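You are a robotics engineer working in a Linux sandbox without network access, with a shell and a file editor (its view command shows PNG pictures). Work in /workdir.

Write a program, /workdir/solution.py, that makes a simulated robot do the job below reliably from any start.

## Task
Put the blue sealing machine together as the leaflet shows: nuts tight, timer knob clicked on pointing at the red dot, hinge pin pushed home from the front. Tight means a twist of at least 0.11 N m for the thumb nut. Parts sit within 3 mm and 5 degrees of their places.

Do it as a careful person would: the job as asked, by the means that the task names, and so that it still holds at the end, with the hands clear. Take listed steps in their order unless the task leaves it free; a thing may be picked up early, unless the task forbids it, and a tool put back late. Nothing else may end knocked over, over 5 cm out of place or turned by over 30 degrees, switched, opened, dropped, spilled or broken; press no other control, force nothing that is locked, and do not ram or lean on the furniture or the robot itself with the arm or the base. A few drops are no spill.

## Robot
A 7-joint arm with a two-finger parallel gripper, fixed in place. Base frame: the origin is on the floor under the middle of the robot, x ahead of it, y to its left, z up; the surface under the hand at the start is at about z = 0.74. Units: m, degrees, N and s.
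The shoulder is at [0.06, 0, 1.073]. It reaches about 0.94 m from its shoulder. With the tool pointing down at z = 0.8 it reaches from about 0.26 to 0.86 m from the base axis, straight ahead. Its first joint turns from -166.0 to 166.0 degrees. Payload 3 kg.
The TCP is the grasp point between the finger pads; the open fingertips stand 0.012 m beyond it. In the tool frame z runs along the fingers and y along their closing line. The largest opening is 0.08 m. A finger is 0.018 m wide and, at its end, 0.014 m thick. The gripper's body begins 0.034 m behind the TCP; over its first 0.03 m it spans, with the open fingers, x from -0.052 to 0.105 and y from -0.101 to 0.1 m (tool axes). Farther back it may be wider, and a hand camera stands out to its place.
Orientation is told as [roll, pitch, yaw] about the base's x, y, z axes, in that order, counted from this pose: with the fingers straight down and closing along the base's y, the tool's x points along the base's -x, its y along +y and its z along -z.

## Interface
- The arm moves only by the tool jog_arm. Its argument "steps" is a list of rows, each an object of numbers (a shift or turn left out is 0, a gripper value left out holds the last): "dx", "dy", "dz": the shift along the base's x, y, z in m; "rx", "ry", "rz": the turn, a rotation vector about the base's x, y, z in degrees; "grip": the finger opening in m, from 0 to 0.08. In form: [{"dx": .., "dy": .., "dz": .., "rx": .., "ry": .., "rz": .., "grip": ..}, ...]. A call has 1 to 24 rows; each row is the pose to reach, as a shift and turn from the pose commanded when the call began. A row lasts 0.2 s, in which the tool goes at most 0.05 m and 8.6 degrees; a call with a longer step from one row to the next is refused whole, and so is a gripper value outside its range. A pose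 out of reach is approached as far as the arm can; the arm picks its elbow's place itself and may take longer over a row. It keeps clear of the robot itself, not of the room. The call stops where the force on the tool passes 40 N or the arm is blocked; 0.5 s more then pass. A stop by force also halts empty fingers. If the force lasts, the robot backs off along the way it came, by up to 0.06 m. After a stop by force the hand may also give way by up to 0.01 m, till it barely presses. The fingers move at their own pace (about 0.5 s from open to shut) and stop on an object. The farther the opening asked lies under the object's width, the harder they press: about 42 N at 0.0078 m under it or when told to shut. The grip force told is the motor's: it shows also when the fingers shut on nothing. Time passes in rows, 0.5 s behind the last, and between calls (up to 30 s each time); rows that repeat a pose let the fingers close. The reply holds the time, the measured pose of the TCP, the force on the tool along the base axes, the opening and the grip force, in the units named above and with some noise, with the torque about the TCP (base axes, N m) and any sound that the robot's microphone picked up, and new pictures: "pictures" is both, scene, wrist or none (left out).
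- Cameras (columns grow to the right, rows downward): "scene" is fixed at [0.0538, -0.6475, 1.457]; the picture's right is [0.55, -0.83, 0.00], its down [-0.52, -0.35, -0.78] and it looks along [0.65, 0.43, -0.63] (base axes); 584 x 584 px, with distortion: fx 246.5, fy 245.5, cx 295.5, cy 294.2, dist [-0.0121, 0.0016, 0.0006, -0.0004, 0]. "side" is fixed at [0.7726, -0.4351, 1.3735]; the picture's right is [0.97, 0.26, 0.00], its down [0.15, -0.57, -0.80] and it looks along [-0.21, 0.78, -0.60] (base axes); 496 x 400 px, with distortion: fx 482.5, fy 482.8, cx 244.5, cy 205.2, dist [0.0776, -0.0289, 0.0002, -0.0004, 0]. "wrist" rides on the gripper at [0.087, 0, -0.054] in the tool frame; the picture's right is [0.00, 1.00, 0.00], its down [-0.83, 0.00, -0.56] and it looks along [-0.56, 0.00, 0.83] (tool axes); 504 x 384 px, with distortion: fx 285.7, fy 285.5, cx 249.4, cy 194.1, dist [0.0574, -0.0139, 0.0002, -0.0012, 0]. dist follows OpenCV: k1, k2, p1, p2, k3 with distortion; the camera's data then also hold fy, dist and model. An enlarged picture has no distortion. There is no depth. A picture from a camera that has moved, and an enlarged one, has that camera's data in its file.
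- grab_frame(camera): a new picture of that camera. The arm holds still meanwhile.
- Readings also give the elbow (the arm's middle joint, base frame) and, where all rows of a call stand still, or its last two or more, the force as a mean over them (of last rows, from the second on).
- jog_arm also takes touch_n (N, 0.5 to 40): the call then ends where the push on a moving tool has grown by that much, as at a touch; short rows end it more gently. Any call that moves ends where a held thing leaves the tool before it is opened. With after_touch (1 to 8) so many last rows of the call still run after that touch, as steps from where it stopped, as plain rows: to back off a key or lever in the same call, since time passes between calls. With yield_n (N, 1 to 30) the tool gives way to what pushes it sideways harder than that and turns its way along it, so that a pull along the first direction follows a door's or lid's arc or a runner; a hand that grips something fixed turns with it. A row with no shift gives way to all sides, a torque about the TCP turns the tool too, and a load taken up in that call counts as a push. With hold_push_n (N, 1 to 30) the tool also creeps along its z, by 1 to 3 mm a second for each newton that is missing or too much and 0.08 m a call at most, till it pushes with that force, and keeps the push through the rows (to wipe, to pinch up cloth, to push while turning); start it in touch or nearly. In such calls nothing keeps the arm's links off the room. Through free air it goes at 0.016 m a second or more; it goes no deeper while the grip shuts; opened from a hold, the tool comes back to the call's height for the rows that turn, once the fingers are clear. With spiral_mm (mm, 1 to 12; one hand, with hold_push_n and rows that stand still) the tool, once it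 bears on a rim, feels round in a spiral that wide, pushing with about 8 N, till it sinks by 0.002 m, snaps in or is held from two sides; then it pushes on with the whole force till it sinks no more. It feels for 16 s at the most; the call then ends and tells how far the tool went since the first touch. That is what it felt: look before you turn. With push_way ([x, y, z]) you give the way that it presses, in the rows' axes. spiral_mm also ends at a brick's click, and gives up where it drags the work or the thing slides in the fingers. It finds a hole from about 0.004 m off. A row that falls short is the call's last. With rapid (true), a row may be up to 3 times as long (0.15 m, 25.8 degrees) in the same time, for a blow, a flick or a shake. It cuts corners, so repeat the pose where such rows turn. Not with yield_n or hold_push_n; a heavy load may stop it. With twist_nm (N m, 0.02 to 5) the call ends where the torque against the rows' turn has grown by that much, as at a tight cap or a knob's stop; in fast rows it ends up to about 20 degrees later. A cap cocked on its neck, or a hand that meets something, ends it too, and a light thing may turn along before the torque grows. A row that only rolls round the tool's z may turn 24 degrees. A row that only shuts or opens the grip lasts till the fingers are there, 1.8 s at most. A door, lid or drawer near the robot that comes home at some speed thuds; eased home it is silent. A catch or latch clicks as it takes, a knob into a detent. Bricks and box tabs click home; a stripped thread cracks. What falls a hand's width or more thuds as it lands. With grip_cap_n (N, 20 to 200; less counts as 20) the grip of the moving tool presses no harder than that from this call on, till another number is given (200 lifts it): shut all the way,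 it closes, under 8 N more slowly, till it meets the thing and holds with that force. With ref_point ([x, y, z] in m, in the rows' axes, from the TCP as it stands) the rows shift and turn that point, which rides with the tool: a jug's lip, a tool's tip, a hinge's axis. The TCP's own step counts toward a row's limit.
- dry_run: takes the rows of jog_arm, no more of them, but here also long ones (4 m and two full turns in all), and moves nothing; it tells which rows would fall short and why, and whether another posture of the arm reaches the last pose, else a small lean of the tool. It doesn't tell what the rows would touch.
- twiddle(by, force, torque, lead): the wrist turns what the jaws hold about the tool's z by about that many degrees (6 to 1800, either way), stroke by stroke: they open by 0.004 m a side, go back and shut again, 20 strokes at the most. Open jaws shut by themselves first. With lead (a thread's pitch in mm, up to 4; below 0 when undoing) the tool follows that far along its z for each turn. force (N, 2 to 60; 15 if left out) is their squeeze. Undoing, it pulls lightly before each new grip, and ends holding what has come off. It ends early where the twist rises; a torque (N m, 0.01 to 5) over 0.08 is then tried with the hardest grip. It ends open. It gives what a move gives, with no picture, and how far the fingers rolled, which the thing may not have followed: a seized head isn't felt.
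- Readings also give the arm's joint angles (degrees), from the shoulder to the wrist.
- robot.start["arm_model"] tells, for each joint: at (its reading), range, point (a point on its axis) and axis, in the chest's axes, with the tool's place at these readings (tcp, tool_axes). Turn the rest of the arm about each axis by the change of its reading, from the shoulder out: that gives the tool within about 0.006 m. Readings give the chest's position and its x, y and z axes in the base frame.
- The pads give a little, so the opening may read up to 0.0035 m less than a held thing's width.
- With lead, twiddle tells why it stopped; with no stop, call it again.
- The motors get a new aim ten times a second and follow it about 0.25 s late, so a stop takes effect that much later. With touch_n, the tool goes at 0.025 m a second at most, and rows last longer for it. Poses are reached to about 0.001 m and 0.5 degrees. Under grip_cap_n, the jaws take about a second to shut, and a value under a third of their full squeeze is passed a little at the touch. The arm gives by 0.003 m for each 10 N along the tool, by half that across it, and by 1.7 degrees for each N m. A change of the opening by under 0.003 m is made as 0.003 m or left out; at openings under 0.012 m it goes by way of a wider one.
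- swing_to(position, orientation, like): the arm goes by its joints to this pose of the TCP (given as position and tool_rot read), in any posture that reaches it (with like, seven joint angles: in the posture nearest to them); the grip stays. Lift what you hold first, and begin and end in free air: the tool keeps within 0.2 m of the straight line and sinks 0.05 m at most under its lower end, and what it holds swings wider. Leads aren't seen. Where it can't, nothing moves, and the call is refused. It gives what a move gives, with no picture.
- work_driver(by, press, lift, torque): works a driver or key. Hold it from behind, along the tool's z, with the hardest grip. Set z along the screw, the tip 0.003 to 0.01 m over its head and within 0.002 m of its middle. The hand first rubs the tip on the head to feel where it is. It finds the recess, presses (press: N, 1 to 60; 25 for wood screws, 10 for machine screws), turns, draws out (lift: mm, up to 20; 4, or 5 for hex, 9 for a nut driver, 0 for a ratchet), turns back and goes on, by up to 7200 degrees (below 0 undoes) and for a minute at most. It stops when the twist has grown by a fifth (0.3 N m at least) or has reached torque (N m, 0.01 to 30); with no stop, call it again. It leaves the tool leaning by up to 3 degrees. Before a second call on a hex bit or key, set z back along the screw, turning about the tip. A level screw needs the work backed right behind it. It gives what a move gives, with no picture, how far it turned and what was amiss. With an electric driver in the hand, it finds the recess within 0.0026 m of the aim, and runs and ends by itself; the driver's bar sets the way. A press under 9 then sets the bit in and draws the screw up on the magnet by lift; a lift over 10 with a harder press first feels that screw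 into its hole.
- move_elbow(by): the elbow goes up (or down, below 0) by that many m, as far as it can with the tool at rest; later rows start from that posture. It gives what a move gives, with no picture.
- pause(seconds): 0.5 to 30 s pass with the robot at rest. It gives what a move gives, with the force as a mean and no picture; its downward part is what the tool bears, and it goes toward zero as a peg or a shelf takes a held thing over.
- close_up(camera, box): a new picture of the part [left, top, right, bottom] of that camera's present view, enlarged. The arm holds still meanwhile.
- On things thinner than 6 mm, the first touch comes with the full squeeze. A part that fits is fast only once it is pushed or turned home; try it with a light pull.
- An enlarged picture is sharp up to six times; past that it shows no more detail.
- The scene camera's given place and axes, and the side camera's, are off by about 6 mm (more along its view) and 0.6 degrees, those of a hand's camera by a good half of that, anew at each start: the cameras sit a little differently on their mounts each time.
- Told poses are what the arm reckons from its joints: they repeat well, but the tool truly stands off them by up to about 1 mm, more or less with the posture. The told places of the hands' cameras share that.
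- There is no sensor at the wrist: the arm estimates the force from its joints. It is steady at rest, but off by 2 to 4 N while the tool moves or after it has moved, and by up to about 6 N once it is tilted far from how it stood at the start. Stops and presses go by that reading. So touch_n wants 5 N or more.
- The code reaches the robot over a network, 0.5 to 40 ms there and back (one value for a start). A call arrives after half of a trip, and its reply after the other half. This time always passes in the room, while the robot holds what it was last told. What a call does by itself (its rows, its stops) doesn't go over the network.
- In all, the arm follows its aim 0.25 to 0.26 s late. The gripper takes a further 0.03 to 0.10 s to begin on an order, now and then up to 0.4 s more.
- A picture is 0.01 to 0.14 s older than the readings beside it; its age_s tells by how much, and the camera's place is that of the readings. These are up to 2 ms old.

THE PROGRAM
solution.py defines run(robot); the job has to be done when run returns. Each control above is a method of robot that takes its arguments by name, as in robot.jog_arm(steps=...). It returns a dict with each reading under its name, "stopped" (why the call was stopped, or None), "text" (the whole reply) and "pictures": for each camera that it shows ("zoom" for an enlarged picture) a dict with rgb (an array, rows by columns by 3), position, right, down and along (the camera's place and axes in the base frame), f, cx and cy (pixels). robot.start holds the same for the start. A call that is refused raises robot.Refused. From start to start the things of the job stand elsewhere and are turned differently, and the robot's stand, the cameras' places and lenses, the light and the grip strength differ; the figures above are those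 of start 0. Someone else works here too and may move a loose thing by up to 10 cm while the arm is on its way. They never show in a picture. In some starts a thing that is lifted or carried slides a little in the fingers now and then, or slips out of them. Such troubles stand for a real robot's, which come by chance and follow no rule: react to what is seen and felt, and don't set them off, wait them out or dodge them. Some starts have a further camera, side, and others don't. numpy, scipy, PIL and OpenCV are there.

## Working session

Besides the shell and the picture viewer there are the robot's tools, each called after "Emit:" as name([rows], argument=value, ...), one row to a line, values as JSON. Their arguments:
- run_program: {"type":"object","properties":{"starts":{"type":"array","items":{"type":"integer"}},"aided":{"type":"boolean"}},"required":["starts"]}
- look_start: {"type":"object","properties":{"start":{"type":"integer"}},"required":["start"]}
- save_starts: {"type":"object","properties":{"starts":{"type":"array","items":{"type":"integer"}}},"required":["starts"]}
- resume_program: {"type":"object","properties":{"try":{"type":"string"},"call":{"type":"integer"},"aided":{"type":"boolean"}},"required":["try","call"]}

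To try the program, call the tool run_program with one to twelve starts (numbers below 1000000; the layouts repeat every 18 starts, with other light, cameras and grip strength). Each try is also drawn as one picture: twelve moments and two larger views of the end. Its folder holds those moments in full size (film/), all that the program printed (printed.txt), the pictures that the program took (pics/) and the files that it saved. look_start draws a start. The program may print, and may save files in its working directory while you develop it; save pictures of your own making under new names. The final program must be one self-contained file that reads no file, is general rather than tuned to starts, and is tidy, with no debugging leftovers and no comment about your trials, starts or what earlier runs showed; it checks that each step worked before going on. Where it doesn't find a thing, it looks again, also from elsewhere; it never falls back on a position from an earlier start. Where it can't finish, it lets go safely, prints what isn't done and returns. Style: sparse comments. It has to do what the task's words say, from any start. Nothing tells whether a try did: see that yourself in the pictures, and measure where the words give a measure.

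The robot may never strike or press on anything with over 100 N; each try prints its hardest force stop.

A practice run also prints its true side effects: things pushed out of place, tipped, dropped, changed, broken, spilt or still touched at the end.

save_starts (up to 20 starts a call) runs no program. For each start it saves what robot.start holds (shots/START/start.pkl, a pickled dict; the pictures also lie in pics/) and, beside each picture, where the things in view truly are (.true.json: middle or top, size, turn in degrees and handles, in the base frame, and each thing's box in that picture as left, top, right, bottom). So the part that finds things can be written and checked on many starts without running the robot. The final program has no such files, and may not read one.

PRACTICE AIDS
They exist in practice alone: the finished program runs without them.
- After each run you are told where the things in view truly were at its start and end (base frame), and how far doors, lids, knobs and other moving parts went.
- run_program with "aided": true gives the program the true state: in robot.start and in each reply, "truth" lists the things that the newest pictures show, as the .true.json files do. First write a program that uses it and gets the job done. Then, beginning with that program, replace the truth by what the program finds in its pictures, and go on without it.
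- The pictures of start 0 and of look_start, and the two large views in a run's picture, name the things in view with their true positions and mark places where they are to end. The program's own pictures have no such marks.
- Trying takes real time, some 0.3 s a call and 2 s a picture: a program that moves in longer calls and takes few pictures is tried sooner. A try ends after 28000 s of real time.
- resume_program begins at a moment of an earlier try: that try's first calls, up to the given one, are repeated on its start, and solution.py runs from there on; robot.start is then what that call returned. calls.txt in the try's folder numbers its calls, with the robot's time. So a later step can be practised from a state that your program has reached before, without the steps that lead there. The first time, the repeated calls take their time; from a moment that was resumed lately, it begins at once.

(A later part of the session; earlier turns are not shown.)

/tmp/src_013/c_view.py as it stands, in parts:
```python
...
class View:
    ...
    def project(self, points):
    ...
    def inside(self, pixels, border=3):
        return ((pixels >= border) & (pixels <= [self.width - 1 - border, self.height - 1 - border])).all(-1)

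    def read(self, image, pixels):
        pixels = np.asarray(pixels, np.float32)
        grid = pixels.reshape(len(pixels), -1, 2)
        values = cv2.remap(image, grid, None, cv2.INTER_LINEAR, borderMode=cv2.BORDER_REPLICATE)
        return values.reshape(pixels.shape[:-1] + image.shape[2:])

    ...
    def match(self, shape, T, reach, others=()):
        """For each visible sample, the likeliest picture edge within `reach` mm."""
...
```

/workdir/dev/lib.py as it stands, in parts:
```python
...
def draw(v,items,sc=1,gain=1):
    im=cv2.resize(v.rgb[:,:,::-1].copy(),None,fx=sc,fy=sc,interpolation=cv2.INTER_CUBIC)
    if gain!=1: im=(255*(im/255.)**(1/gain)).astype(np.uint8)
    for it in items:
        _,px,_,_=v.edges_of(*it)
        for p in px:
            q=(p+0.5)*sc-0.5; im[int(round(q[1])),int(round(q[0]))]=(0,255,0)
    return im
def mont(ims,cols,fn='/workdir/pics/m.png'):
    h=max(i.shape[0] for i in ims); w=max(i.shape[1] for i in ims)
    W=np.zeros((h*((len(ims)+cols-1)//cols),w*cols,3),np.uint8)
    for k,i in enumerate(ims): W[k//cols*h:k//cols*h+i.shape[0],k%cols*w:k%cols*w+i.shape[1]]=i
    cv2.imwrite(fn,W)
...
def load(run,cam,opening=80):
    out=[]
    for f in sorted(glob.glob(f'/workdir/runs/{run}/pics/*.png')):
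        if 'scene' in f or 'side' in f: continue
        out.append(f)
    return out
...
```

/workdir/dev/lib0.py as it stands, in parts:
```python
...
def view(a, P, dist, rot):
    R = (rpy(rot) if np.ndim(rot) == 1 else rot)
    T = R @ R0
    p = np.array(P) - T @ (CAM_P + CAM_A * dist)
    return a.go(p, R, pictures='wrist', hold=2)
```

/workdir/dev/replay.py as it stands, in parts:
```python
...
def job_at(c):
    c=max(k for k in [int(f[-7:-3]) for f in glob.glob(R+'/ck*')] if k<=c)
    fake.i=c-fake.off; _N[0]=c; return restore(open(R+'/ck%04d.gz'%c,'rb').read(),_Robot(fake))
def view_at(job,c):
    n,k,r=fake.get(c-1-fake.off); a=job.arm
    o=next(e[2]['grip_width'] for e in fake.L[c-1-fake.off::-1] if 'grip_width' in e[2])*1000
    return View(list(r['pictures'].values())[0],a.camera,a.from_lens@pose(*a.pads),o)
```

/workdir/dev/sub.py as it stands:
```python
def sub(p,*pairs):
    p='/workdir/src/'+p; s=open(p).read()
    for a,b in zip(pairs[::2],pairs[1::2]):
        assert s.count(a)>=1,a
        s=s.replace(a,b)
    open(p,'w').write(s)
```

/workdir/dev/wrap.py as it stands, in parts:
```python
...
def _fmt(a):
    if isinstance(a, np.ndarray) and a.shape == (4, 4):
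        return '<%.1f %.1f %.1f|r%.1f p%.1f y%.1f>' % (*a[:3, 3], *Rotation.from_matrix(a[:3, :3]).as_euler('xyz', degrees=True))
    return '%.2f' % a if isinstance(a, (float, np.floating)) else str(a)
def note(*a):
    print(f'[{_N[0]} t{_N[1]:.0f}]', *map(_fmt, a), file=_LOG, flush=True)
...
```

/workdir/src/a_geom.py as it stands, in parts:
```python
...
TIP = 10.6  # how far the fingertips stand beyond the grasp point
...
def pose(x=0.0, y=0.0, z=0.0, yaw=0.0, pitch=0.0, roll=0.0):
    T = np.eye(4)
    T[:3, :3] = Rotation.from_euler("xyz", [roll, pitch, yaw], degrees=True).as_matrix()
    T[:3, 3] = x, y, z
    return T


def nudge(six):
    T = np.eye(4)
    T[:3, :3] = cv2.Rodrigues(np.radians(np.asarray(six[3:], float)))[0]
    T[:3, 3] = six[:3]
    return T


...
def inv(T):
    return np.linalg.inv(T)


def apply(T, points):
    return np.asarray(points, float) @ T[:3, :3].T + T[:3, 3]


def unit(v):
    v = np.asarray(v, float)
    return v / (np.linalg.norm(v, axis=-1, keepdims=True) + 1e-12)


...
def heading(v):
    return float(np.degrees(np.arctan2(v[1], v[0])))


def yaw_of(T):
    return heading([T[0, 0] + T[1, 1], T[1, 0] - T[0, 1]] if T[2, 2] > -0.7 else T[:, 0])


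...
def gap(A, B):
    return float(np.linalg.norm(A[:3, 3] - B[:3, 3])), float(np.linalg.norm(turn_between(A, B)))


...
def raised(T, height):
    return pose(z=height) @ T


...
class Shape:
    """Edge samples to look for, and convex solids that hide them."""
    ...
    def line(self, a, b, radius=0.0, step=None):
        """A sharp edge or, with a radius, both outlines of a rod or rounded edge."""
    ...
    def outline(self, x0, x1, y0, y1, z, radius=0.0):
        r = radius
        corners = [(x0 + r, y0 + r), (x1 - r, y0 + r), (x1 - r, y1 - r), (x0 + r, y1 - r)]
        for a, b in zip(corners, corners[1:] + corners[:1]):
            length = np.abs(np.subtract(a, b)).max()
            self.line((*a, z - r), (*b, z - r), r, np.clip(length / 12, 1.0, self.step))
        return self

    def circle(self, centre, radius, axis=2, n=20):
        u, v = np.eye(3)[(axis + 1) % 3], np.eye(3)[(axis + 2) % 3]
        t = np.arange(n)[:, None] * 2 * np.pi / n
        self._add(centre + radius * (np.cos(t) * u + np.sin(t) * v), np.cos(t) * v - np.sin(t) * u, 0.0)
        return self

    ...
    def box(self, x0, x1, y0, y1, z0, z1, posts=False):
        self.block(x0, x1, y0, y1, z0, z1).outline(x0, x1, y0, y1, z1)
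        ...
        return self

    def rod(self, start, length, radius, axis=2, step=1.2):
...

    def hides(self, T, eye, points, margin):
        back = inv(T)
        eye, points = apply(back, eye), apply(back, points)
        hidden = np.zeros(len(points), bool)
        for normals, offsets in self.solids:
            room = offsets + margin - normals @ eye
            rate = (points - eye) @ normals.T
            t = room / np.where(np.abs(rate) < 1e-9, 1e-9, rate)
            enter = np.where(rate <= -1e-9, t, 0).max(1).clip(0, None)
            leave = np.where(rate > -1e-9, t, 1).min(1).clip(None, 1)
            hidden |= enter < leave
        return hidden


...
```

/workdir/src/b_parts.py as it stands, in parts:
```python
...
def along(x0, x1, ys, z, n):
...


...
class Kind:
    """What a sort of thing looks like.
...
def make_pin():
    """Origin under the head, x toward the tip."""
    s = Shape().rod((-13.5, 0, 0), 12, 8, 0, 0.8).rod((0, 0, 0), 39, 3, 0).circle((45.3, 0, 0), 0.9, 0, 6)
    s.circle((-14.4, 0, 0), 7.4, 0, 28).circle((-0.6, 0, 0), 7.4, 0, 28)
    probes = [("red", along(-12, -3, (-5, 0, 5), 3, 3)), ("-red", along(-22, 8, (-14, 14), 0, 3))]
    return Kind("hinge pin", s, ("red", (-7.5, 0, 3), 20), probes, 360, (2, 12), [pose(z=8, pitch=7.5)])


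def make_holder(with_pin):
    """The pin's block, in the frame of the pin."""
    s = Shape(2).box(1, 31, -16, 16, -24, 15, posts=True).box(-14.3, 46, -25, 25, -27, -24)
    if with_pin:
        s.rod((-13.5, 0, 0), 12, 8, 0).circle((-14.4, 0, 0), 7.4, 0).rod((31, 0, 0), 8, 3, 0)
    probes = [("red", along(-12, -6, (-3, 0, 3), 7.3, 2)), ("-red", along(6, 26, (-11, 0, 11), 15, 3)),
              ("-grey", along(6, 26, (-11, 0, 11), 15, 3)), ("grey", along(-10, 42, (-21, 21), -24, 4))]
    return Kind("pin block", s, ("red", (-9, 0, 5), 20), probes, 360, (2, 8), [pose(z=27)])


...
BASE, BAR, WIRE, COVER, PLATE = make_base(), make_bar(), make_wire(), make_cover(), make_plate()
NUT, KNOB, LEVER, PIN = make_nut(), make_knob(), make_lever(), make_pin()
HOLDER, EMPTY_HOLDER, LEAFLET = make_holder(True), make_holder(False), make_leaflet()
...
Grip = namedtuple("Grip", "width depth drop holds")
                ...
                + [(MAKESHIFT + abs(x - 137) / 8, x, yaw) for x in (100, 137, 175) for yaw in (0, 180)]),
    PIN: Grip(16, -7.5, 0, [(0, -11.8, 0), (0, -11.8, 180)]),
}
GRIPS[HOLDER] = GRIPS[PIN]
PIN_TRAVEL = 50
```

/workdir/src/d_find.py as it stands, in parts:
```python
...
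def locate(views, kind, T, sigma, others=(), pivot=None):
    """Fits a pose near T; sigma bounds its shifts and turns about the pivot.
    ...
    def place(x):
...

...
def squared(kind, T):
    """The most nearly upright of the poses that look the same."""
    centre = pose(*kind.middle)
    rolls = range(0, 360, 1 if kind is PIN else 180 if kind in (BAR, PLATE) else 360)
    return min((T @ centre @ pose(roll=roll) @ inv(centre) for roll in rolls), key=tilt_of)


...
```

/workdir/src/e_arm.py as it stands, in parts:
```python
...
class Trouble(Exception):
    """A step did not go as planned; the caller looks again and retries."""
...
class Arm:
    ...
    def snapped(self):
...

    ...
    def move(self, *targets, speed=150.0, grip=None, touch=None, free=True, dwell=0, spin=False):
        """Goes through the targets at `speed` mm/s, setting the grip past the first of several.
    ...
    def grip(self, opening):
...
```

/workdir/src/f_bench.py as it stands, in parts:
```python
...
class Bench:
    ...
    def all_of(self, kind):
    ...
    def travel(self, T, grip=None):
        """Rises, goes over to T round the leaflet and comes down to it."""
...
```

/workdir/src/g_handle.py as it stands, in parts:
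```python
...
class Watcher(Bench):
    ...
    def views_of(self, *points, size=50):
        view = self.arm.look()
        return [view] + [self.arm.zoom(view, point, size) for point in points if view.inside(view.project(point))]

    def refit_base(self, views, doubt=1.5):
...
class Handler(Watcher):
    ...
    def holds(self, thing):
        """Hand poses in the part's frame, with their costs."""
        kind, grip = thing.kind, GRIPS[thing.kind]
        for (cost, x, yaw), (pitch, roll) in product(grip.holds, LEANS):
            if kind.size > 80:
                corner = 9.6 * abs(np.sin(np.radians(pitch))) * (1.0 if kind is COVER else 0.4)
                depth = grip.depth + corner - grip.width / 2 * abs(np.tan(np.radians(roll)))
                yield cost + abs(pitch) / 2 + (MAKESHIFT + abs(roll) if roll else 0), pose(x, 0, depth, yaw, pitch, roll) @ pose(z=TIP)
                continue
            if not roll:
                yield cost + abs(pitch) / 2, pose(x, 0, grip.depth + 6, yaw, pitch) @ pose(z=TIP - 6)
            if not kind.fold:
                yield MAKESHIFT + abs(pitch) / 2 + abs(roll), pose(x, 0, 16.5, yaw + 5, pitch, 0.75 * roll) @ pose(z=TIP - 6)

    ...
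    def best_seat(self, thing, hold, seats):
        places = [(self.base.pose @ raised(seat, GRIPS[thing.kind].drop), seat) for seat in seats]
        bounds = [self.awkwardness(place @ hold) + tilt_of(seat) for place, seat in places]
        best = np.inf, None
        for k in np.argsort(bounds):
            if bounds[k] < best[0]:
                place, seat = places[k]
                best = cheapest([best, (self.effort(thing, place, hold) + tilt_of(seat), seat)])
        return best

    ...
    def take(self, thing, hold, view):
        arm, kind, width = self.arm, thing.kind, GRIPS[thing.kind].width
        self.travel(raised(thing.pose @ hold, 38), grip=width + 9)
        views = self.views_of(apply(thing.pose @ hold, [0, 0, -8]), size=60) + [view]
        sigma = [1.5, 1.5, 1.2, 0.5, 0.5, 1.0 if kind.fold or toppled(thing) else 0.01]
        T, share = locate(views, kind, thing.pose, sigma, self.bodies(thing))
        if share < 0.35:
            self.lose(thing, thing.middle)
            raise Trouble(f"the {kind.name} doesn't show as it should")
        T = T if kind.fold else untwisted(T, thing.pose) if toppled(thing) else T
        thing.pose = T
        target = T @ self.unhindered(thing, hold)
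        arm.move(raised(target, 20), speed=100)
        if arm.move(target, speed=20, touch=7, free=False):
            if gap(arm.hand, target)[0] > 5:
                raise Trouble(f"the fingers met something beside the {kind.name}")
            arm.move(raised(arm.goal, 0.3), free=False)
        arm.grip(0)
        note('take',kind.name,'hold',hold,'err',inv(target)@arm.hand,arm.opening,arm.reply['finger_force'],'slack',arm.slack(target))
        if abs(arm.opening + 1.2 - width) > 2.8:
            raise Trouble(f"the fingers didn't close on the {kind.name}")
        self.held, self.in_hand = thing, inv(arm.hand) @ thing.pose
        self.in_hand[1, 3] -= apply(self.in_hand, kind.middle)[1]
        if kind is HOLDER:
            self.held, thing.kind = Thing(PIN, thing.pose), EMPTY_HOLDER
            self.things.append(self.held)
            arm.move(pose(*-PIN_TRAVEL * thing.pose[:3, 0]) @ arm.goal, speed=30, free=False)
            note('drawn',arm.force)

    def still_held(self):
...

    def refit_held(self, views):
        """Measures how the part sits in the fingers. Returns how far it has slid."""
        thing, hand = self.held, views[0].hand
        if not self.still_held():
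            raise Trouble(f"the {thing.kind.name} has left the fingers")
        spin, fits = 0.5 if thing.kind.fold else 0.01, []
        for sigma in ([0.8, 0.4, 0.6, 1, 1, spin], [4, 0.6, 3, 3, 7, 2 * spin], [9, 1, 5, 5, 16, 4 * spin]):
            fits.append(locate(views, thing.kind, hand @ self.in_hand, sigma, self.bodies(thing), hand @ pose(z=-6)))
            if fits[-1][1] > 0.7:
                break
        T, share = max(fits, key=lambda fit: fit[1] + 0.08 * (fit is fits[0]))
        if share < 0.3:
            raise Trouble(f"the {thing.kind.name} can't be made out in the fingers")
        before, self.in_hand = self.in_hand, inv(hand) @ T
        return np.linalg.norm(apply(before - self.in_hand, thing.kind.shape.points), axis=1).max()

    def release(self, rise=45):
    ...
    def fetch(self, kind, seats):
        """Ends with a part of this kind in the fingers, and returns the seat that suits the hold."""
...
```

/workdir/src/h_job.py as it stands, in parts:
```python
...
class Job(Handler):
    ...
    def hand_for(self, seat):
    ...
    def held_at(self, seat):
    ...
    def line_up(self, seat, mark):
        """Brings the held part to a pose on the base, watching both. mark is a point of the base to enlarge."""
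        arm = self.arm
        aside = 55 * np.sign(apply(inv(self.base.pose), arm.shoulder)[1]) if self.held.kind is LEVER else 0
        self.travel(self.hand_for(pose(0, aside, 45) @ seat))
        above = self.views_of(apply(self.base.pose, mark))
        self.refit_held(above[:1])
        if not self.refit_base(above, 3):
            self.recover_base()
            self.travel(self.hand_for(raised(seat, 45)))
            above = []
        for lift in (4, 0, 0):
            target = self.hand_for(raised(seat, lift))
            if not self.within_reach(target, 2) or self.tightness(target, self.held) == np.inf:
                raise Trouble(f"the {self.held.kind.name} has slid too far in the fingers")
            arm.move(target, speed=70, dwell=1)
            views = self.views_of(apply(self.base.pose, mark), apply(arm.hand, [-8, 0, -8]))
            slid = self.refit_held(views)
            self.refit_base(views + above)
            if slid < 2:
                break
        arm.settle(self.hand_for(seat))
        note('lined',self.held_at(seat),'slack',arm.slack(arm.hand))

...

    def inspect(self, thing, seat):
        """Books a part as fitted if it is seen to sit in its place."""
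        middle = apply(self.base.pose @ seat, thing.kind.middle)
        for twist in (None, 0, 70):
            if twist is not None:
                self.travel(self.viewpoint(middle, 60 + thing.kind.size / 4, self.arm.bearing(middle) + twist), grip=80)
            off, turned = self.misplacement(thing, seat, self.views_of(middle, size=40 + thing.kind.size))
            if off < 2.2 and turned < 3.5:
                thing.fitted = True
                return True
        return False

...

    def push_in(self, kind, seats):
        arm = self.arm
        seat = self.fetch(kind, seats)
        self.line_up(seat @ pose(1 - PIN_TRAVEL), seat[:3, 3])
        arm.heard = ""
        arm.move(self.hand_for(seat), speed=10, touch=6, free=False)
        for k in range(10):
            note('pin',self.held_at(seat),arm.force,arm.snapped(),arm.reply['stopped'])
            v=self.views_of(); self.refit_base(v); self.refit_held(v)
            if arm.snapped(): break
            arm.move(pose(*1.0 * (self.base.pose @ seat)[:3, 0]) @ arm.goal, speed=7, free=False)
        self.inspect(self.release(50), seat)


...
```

View /workdir/pics/m.png

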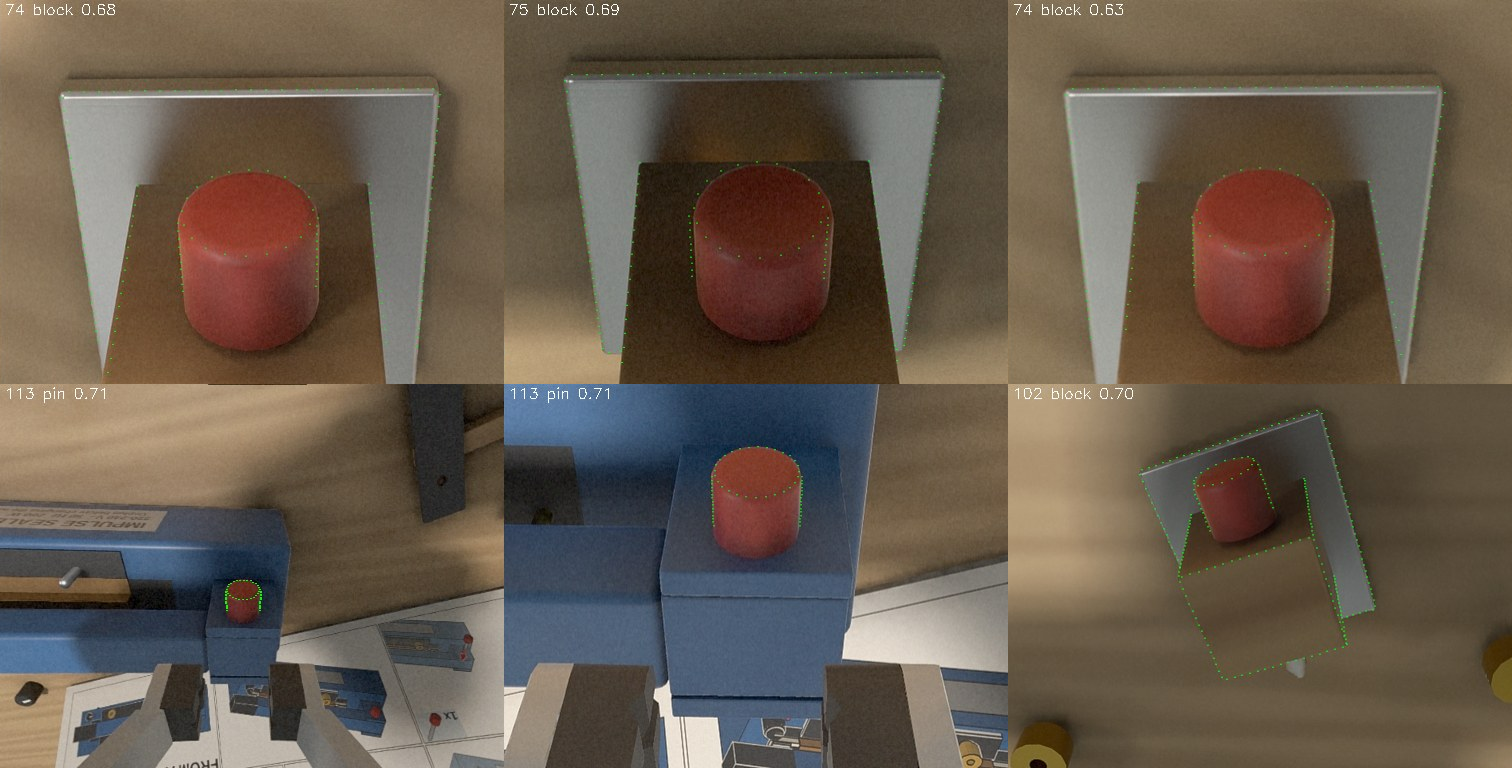

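```bash
cd /workdir; cat > /tmp/s.py <<'E'
exec(open('dev/sub.py').read())
sub('a_geom.py','''    def circle(self, centre, radius, axis=2, n=20):''','''    def circle(self, centre, radius, axis=2, n=20, rounding=0.0):''',
'np.cos(t) * v - np.sin(t) * u, 0.0)','np.cos(t) * v - np.sin(t) * u, rounding)',
'''    def hides(self, T, eye''','''    def button(self, x0, x1, radius, rounding):
        """The outline of a cylinder along x with rounded rims."""
        x0, x1, core = x0 + rounding, x1 - rounding, radius - rounding
        for x, side in product((x0, x1), (-1, 1)):
            self.circle((x, 0, 0), core, 0, 72, side * rounding)
        a, b = np.radians(np.mgrid[0:181:15, 0:360:15]).reshape(2, -1)
        normals = np.c_[np.cos(a), np.sin(a) * np.cos(b), np.sin(a) * np.sin(b)]
        self.solids.append((normals, core * np.sin(a) + np.maximum(x0 * np.cos(a), x1 * np.cos(a)) + rounding))
        return self.line((x0, 0, 0), (x1, 0, 0), radius, 0.8)

    def hides(self, T, eye''')
E
python /tmp/s.py; cat > /tmp/t.py <<'E'
ims=[]
for RUN,c,ck in (('017_start0',74,68),('017_start5',75,69),('017_start10',74,68),('017_start3',102,99)):
    exec(open('/workdir/dev/replay.py').read()); locate=_locate
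    job=job_at(ck); h=job.all_of(HOLDER)[0]; v=view_at(job,c); vs=[view_at(job,c-1),v]+([view_at(job,c-3)] if c<100 else [])
    T0,_=locate(vs,HOLDER,h.pose,[1.5,1.5,1,.1,.1,1])
    for r in (0.6,1.0,1.4,1.8):
        K=Kind('p',Shape().button(-15,0,8,r),None,None,360,None,None)
        T,sh=locate(vs[1:],K,T0,[1,1,1,.01,.1,.1])
        print(RUN,r,_fmt(inv(T0)@T),round(sh,2), round(T[2,3]-job.table,1))
        if r==1.0: ims.append(draw(v,[(K.shape,T)],2,1.3)[200:768,250:800])
mont(ims[:3],3)
E
python /tmp/t.py | cut -c1-200
```

```text
017_start0 0.6 <0.5 0.7 0.8|r0.0 p-0.0 y0.0> 0.66 28.0
017_start0 1.0 <0.0 0.7 1.2|r0.0 p0.0 y0.0> 0.65 28.4
017_start0 1.4 <0.1 0.6 0.7|r0.0 p-0.0 y-0.0> 0.55 27.9
017_start0 1.8 <-0.3 0.7 1.0|r0.0 p-0.0 y0.0> 0.68 28.2
017_start5 0.6 <0.3 0.6 1.0|r0.0 p0.0 y-0.0> 0.81 27.5
017_start5 1.0 <0.1 0.6 1.0|r0.0 p0.0 y0.0> 0.79 27.6
017_start5 1.4 <0.1 0.6 0.5|r-0.0 p0.0 y0.0> 0.78 27.1
017_start5 1.8 <-0.3 0.6 0.9|r-0.0 p-0.0 y0.0> 0.96 27.4
017_start10 0.6 <0.4 0.6 1.0|r0.0 p0.0 y-0.0> 0.85 28.1
017_start10 1.0 <0.0 0.6 1.2|r0.0 p-0.0 y0.0> 0.71 28.3
017_start10 1.4 <-0.1 0.6 1.1|r0.0 p0.0 y0.0> 0.77 28.2
017_start10 1.8 <-0.1 0.6 0.7|r0.0 p-0.0 y-0.0> 0.87 27.8
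017_start3 0.6 <1.0 0.5 0.6|r0.0 p0.0 y-0.0> 0.54 26.7
017_start3 1.0 <0.6 0.1 -0.1|r0.0 p-0.0 y0.0> 0.48 26.0
017_start3 1.4 <0.6 0.1 -0.3|r0.0 p-0.0 y0.0> 0.74 25.8
017_start3 1.8 <0.5 0.5 -0.2|r0.0 p-0.0 y0.0> 0.86 25.9
```

View /workdir/pics/m.png

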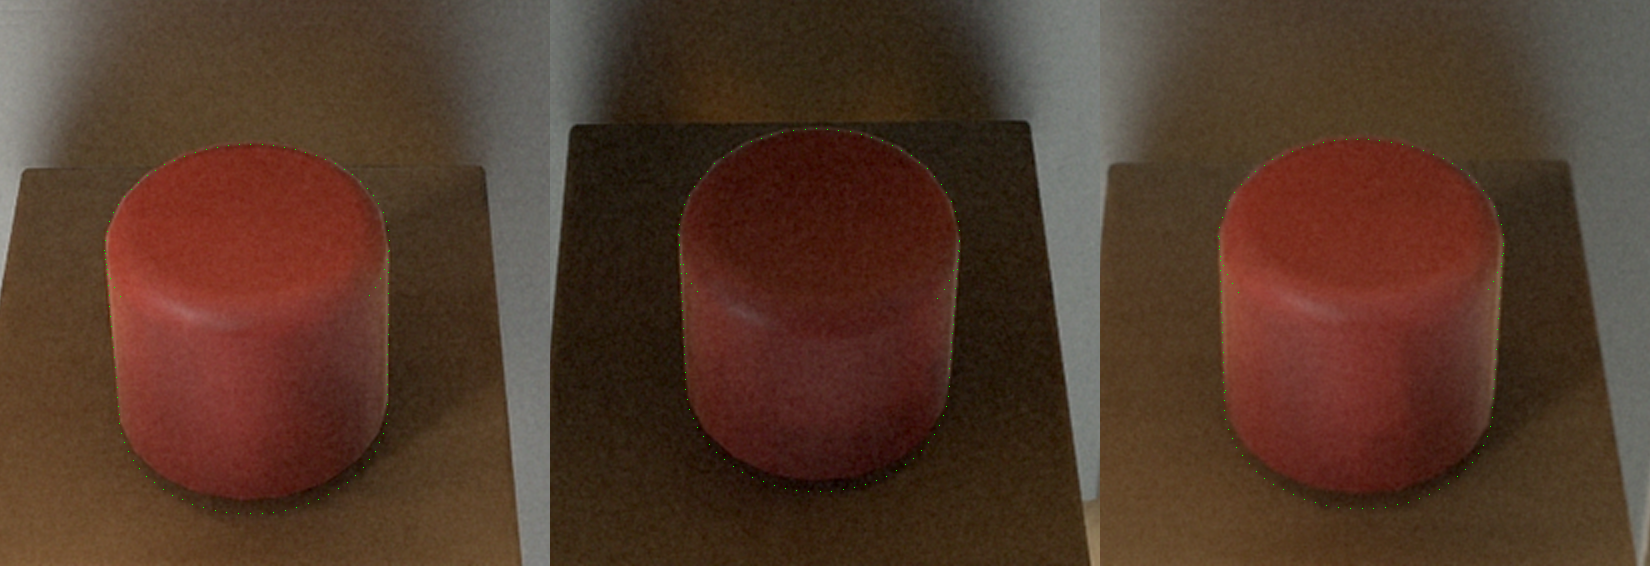

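```bash
cd /workdir; cat > /tmp/t.py <<'E'
S=[]
for RUN,cs,ck in (('017_start0',(71,73,74),68),('017_start5',(72,74,75),69),('017_start10',(71,73,74),68),('017_start3',(102,),99),('016_start3',(135,138),127),('016_start5',(152,),134)):
    exec(open('/workdir/dev/replay.py').read()); locate=_locate
    job=job_at(ck); h=job.all_of(HOLDER)[0]
    for c in cs:
        v=view_at(job,c); T,sh=locate([v],HOLDER,pose(*h.pose[:2,3],job.table+27,yaw_of(h.pose)),[2,2,.3,.1,.1,1]); S.append([v,T])
def mk(p):
    L,R,r,x0,x1,w,top,px0,px1,pw,pz=p
    s=Shape(1.5).button(-L,0,R,r).box(x0,x1,-w,w,-24,top,posts=True).box(px0,px1,-pw,pw,-27,pz).outline(px0,px1,-pw,pw,-27)
    return s
p=np.array([15,8,1.8,1,31,16.5,15,-14.3,46,25,-24.]); ps=np.array([1,.02,1,1,1,1,1,1,1,1,1])
p0=p.copy(); sg=np.array([3,3,.7,.3,.3,2])
for reach in (1.5,1,.7,.5,.5):
    sh=mk(p); rows=[]; rhs=[]; n=len(p)+6*len(S)
    def loc(s,v,T):
        sight=s.points-apply(inv(T),v.pose[:3,3]); return s.points+unit(np.cross(s.tangents,unit(sight)))*s.radii[:,None]
    D=[mk(p+1e-3*e) for e in np.eye(len(p))]
    for k,(v,T) in enumerate(S):
        l,q,nr,sc,w=v.match(sh,T,reach); A=loc(sh,v,T); idx=[np.argmin(np.linalg.norm(A-x,axis=1)) for x in l]
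        f=lambda P,T:((v.project(apply(T,P))-q)*nr).sum(1)
        b=f(l,T); J=np.zeros((len(b),n))
        for i,d in enumerate(D): J[:,i]=(f(loc(d,v,T)[idx],T)-b)/1e-3
        for i,e in enumerate(np.eye(6)): J[:,len(p)+6*k+i]=(f(l,T@nudge(1e-3*e))-b)/1e-3
        w=np.sqrt(w)/(1+(b/(0.3*reach*sc))**2); rows.append(J*w[:,None]); rhs.append(-b*w)
    rows.append(np.diag(1/np.r_[ps,np.tile(sg,len(S))]*2)); rhs.append(np.r_[(p0-p)/ps*2,np.zeros(6*len(S))])
    x=np.linalg.lstsq(np.vstack(rows),np.concatenate(rhs),rcond=None)[0]; p=p+x[:len(p)]
    for k,s in enumerate(S): s[1]=s[1]@nudge(x[len(p)+6*k:][:6])
    print(p)
mont([draw(v,[(mk(p),T)],1,1.3) for v,T in [S[i] for i in (2,3,5,10,11,12)]],3)
E
python /tmp/t.py | cut -c1-200
```

```text
[ 14.82   7.99   1.68   1.06  31.06  16.1   14.55 -14.13  46.09  25.01 -24.26]
[ 14.64   7.99   1.52   1.09  31.1   16.06  14.45 -14.08  46.13  25.01 -24.29]
[ 14.57   7.99   1.47   1.11  31.11  16.03  14.4  -14.07  46.14  25.02 -24.28]
[ 14.56   8.     1.44   1.11  31.1   16.    14.4  -14.07  46.13  25.02 -24.26]
[ 14.54   8.     1.41   1.12  31.1   15.97  14.39 -14.06  46.14  25.03 -24.26]
```

View /workdir/pics/m.png

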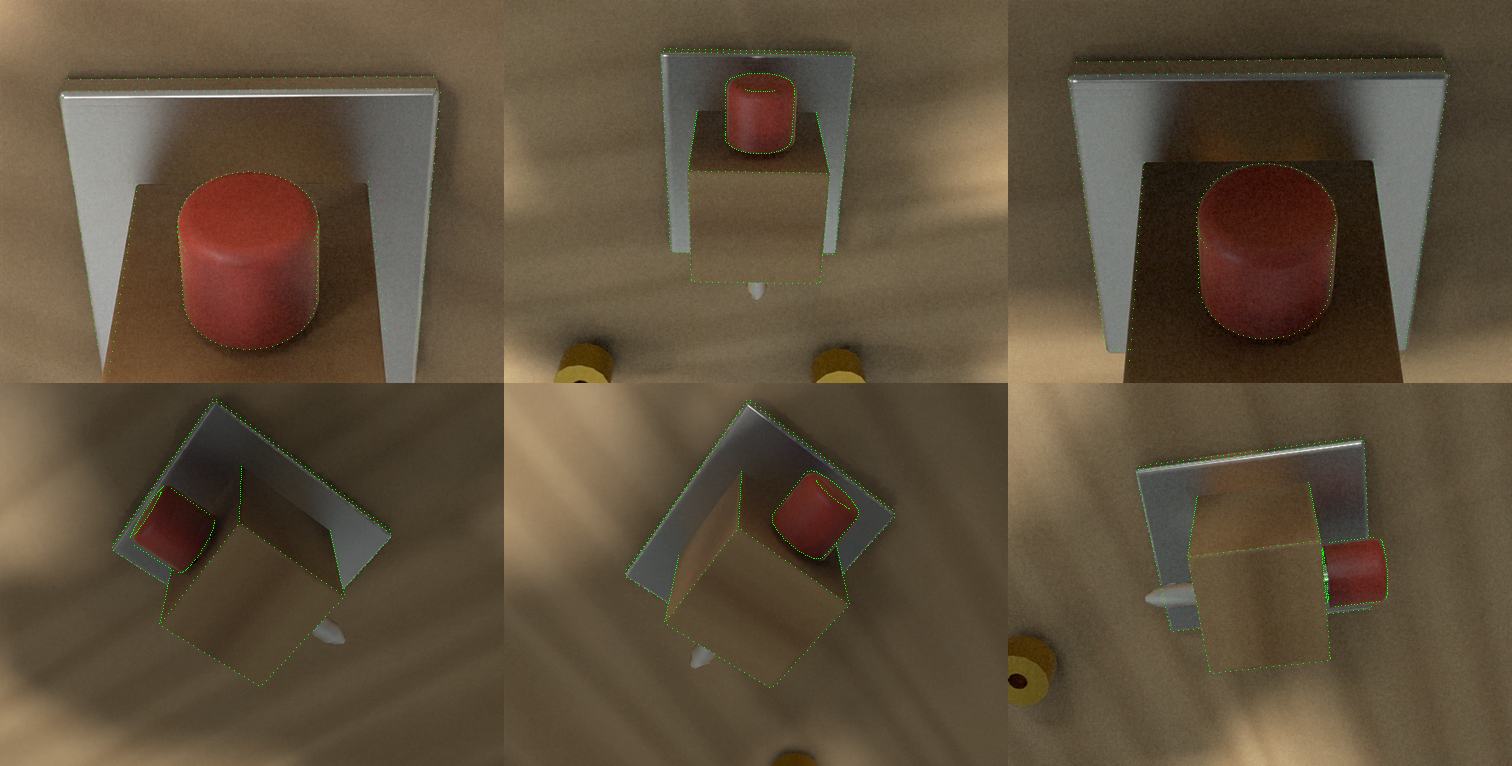

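```bash
cd /workdir; sed -i 's/p=np.array(\[15,8,1.8/p=np.array([14,8,1.0/; s/ps=np.array(\[1,.02/ps=np.array([.005,.02/' /tmp/t.py; python /tmp/t.py | tail -1
cat > /tmp/s.py <<'E'
exec(open('dev/sub.py').read())
s=open('src/b_parts.py').read()
a=s.index("    s = Shape().rod((-13.5"); b=s.index('    probes = [("red", along(-12, -3')
s=s[:a]+'''    s = Shape().button(-14, 0, 8, 1).rod((0, 0, 0), 39, 3, 0, 0.7).circle((46, 0, 0), 0.9, 0, 8)
'''+s[b:]
open('src/b_parts.py','w').write(s)
sub('b_parts.py','''box(1, 31, -16, 16, -24, 15, posts=True).box(-14.3, 46, -25, 25, -27, -24)''','''box(1.3, 31.3, -16, 16, -24, 14.4, posts=True).box(-13.9, 46.3, -25, 25, -27, -24.2)
    s.outline(-13.9, 46.3, -25, 25, -27)''',
's.rod((-13.5, 0, 0), 12, 8, 0).circle((-14.4, 0, 0), 7.4, 0).rod((31, 0, 0), 8, 3, 0)','s.button(-14, 0, 8, 1).rod((31, 0, 0), 8, 3, 0)',
'[(0, -11.8, 0), (0, -11.8, 180)]','[(2, -11, 0), (0, -11, 180)]','Grip(16, -7.5,','Grip(16, -6,')
E
python /tmp/s.py
cat > /tmp/t2.py <<'E'
ims=[]
for RUN,cs,ck,hold in (('017_start0',(83,84),68,pose(-11.8,0,3.1)),('017_start5',(84,85,86),69,pose(-12.3,0,3.1,0,-6)),('017_start10',(83,84),68,pose(-11.8,0,3.1))):
    exec(open('/workdir/dev/replay.py').read()); locate=_locate
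    job=job_at(ck); vs=[view_at(job,c) for c in cs]; H=vs[0].hand; T0=H@inv(hold)
    for sigma in ([0.8, 0.4, 0.6, 1, 1, .5], [4, 0.6, 3, 3, 7, 1], [9, 1, 5, 5, 16, 2]):
        T,sh=locate(vs,PIN,T0,sigma,(),H@pose(z=-6)); print(RUN,_fmt(inv(T0)@T),round(sh,2))
        if sigma[0]==4: ims+=[draw(v,[(PIN.shape,T)],1,1.3) for v in vs[-2:]]
mont(ims,3)
E
python /tmp/t2.py
```

```text
[ 14.     8.     0.94   1.29  31.25  15.99  14.32 -13.92  46.24  25.02 -24.27]Traceback (most recent call last):
  File "/tmp/t2.py", line 2, in <module>
    for RUN,cs,ck,hold in (('017_start0',(83,84),68,pose(-11.8,0,3.1)),('017_start5',(84,85,86),69,pose(-12.3,0,3.1,0,-6)),('017_start10',(83,84),68,pose(-11.8,0,3.1))):
                                                    ^^^^
NameError: name 'pose' is not defined
```

View /workdir/pics/m.png

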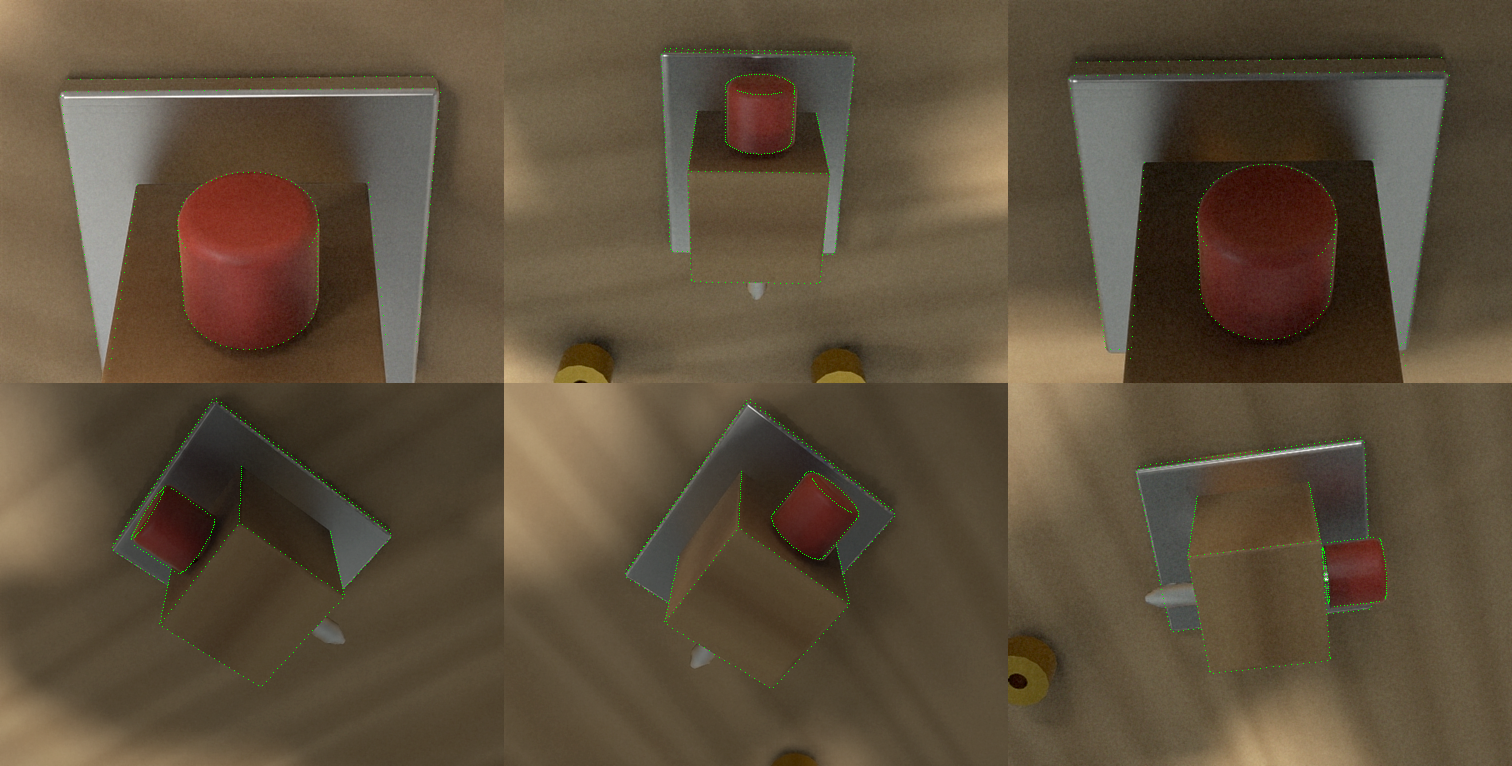

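```bash
cd /workdir; cat > /tmp/s.py <<'E'
exec(open('dev/sub.py').read())
sub('b_parts.py','rod((0, 0, 0), 39, 3, 0, 0.7)','rod((0, 0, 0), 37, 3, 0, 0.7)','.rod((31, 0, 0), 8, 3, 0)','.rod((31, 0, 0), 6, 3, 0)','PIN_TRAVEL = 50','PIN_TRAVEL = 51')
s=open('src/h_job.py').read()
a=s.index("    def push_in"); b=s.index('\n\ndef run')
s=s[:a]+'''    def slide(self, target):
        """Goes gently toward a pose, until it is reached or a touch repeats at the same place."""
        for _ in range(5):
            before = self.arm.hand
            if not self.arm.move(target, speed=10, touch=6, free=False) or gap(before, self.arm.hand)[0] < 0.8:
                break
            note('touch',self.arm.hand,self.arm.force)

    def start_pin(self, seats):
        arm, seat = self.arm, self.fetch(PIN, seats)
        self.line_up(seat @ pose(-PIN_TRAVEL - 4), seat[:3, 3])
        for rise in (0, 2, -2, 4, -4):
            arm.move(self.hand_for(seat @ pose(-PIN_TRAVEL, 0, rise)), speed=20, dwell=1)
            self.slide(self.hand_for(seat @ pose(-17, 0, rise)))
            note('pin in',rise,self.held_at(seat),arm.force)
            if self.held_at(seat)[0, 3] > -24 and self.still_held():
                self.begun = self.release(rise=0)
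                self.begun.fitted = True
                return
            arm.move(self.hand_for(seat @ pose(-PIN_TRAVEL - 4, 0, rise)), speed=20, free=False)
            views = self.held_views()
            self.refit_held(views)
            self.refit_base(views)
        raise Trouble("the hinge pin doesn't find its hole")

    def push_in(self, kind, seats):
        """The pin is let go part of the way in, so that the holes line it up, and pushed on by its end."""
        arm, seat = self.arm, seats[0]
        if self.begun:
            self.travel(self.hand_for(seat @ pose(-PIN_TRAVEL)))
        else:
            self.start_pin(seats)
            arm.move(self.hand_for(seat @ pose(-PIN_TRAVEL)), speed=40)
        arm.grip(2)
        self.slide(self.hand_for(seat))
        note('pushed',inv(self.base.pose@seat)@arm.hand,arm.force,arm.snapped())
        arm.move(pose(*-4 * (self.base.pose @ seat)[:3, 0]) @ arm.goal, speed=20)
        arm.move(raised(arm.goal, 25), raised(self.hand_for(seat), 55), speed=90, grip=60, dwell=1)
        if not self.inspect(self.begun, seat, 1.3):
            raise Trouble(f"the {kind.name} isn't home")
'''+s[b:]
open('src/h_job.py','w').write(s)
sub('h_job.py','def inspect(self, thing, seat):','def inspect(self, thing, seat, within=2.2):','if off < 2.2 and','if off < within and',
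'self.views_of(apply(self.base.pose, mark), apply(arm.hand, [-8, 0, -8]))','self.held_views(apply(self.base.pose, mark))',
'''        above = self.views_of(apply(self.base.pose, mark))
        self.refit_held(above[:1])''','''        above = self.held_views(apply(self.base.pose, mark))
        self.refit_held(above)''')
sub('g_handle.py','''    def refit_held(self''','''    def held_views(self, *marks):
        points = apply(self.in_hand, [(-7, 0, 0), (22, 0, 0)]) if self.held.kind is PIN else [(-8, 0, -8)]
        return self.views_of(*marks, *apply(self.arm.hand, points))

    def refit_held(self''',
'if view.inside(view.project(point))]','if view.inside(view.project(point), -15)]',
'''            if not roll:
                yield cost + abs(pitch) / 2, pose(x, 0, grip.depth + 6, yaw, pitch) @ pose(z=TIP - 6)
''','''            if not roll or kind is HOLDER:
                hold = pose(roll=1.3 * roll) @ pose(x, 0, grip.depth + 6, yaw, pitch) @ pose(z=TIP - 6)
                yield cost + abs(pitch) / 2 + abs(roll) / 4, hold
''',
'''        places = [(self.base.pose @ raised(seat''','''        hold = inv(squared(PIN, inv(hold))) if thing.kind is HOLDER else hold
        places = [(self.base.pose @ raised(seat''',
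'''            self.things.append(self.held)
''','''            self.things.append(self.held)
            self.in_hand = squared(PIN, self.in_hand)
''')
sub('d_find.py','''    centre = pose(*kind.middle)
    rolls = range(0, 360, 1 if kind is PIN else 180 if kind in (BAR, PLATE) else 360)
''','''    centre = pose(*kind.middle)
    rolls = [heading([T[2, 2], -T[2, 1]])] if kind is PIN else [0, 180] if kind in (BAR, PLATE) else [0]
''')
E
python /tmp/s.py; cat > /tmp/x.py <<'E'
_J=Job.__init__
def _i(s,r):
    _J(s,r); s.steps=s.steps[-2:]
Job.__init__=_i
_W=Job.withdraw
def _w(s):
    if not s.steps and s.base.pose[0,3]<720:
        a=s.arm; seat=pose(-145,-20.6,28,90)
        def pull():
            s.travel(s.hand_for(seat@pose(-1,0,30)),grip=25); a.move(s.hand_for(seat@pose(-1)),speed=30); a.grip(0)
            for k in range(1,5): a.move(s.hand_for(seat@pose(-1-k)),free=False); note('PULL',k,a.force)
            a.move(s.hand_for(seat@pose(-1)),free=False); a.grip(25); a.move(raised(a.goal,40))
        pull()
        T=min((s.base.pose@pose(-145,-7,28+3.2+TIP,y) for y in (0,180)),key=s.awkwardness)
        s.travel(raised(T,30),grip=66); a.move(T,speed=20,touch=7); a.heard=''; a.grip(0); a.move(a.goal,dwell=3,free=False)
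        note('SQUEEZE',a.opening,a.reply['finger_force'],a.snapped(),'heard' in a.heard); a.grip(66); a.move(raised(a.goal,40))
        pull()
    _W(s)
Job.withdraw=_w
E
dev/mk.sh /tmp/x.py; python - <<'E'
import pickle
L=pickle.load(open('/workdir/dev/layouts.pkl','rb'))
for n in range(18):
    l=L[n]; l=list(l.values()) if isinstance(l,dict) else l
    print(n,[(t['name'][:6],t['centre'][:2],t['yaw']) for t in l if t['name'] in('pin block','sealer base')])
E
```

```text
0 [('sealer', [0.695, 0.236], -102.0)]
1 [('sealer', [0.793, 0.1], -88.0), ('pin bl', [0.583, -0.143], -75.0)]
2 [('sealer', [0.446, 0.659], -48.0), ('pin bl', [0.508, 0.438], -66.0)]
3 [('sealer', [0.491, 0.127], 84.0)]
4 [('sealer', [0.709, 0.1], -91.0), ('pin bl', [0.594, -0.179], -69.0)]
5 [('sealer', [0.743, 0.34], -90.0), ('pin bl', [0.53, 0.129], -102.0)]
6 [('sealer', [0.758, 0.059], -89.0)]
7 [('sealer', [0.782, 0.079], -89.0), ('pin bl', [0.579, -0.149], -113.0)]
8 [('sealer', [0.799, 0.281], -97.0), ('pin bl', [0.564, 0.073], -101.0)]
9 [('sealer', [0.698, 0.146], -76.0), ('pin bl', [0.461, -0.023], -109.0)]
10 [('sealer', [0.794, 0.184], -97.0), ('pin bl', [0.495, 0.053], -57.0)]
11 [('sealer', [0.798, -0.021], -91.0), ('pin bl', [0.504, -0.14], -83.0)]
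12 [('sealer', [0.735, 0.113], -93.0)]
13 [('sealer', [0.711, 0.101], 80.0), ('pin bl', [0.542, -0.139], -113.0)]
14 [('sealer', [0.778, 0.097], -102.0), ('pin bl', [0.68, -0.218], -88.0)]
15 [('sealer', [0.697, 0.226], -98.0), ('pin bl', [0.507, 0.023], -102.0)]
16 [('sealer', [0.744, 0.343], 92.0), ('pin bl', [0.517, 0.187], -114.0)]
17 [('sealer', [0.721, 0.131], -101.0)]
```

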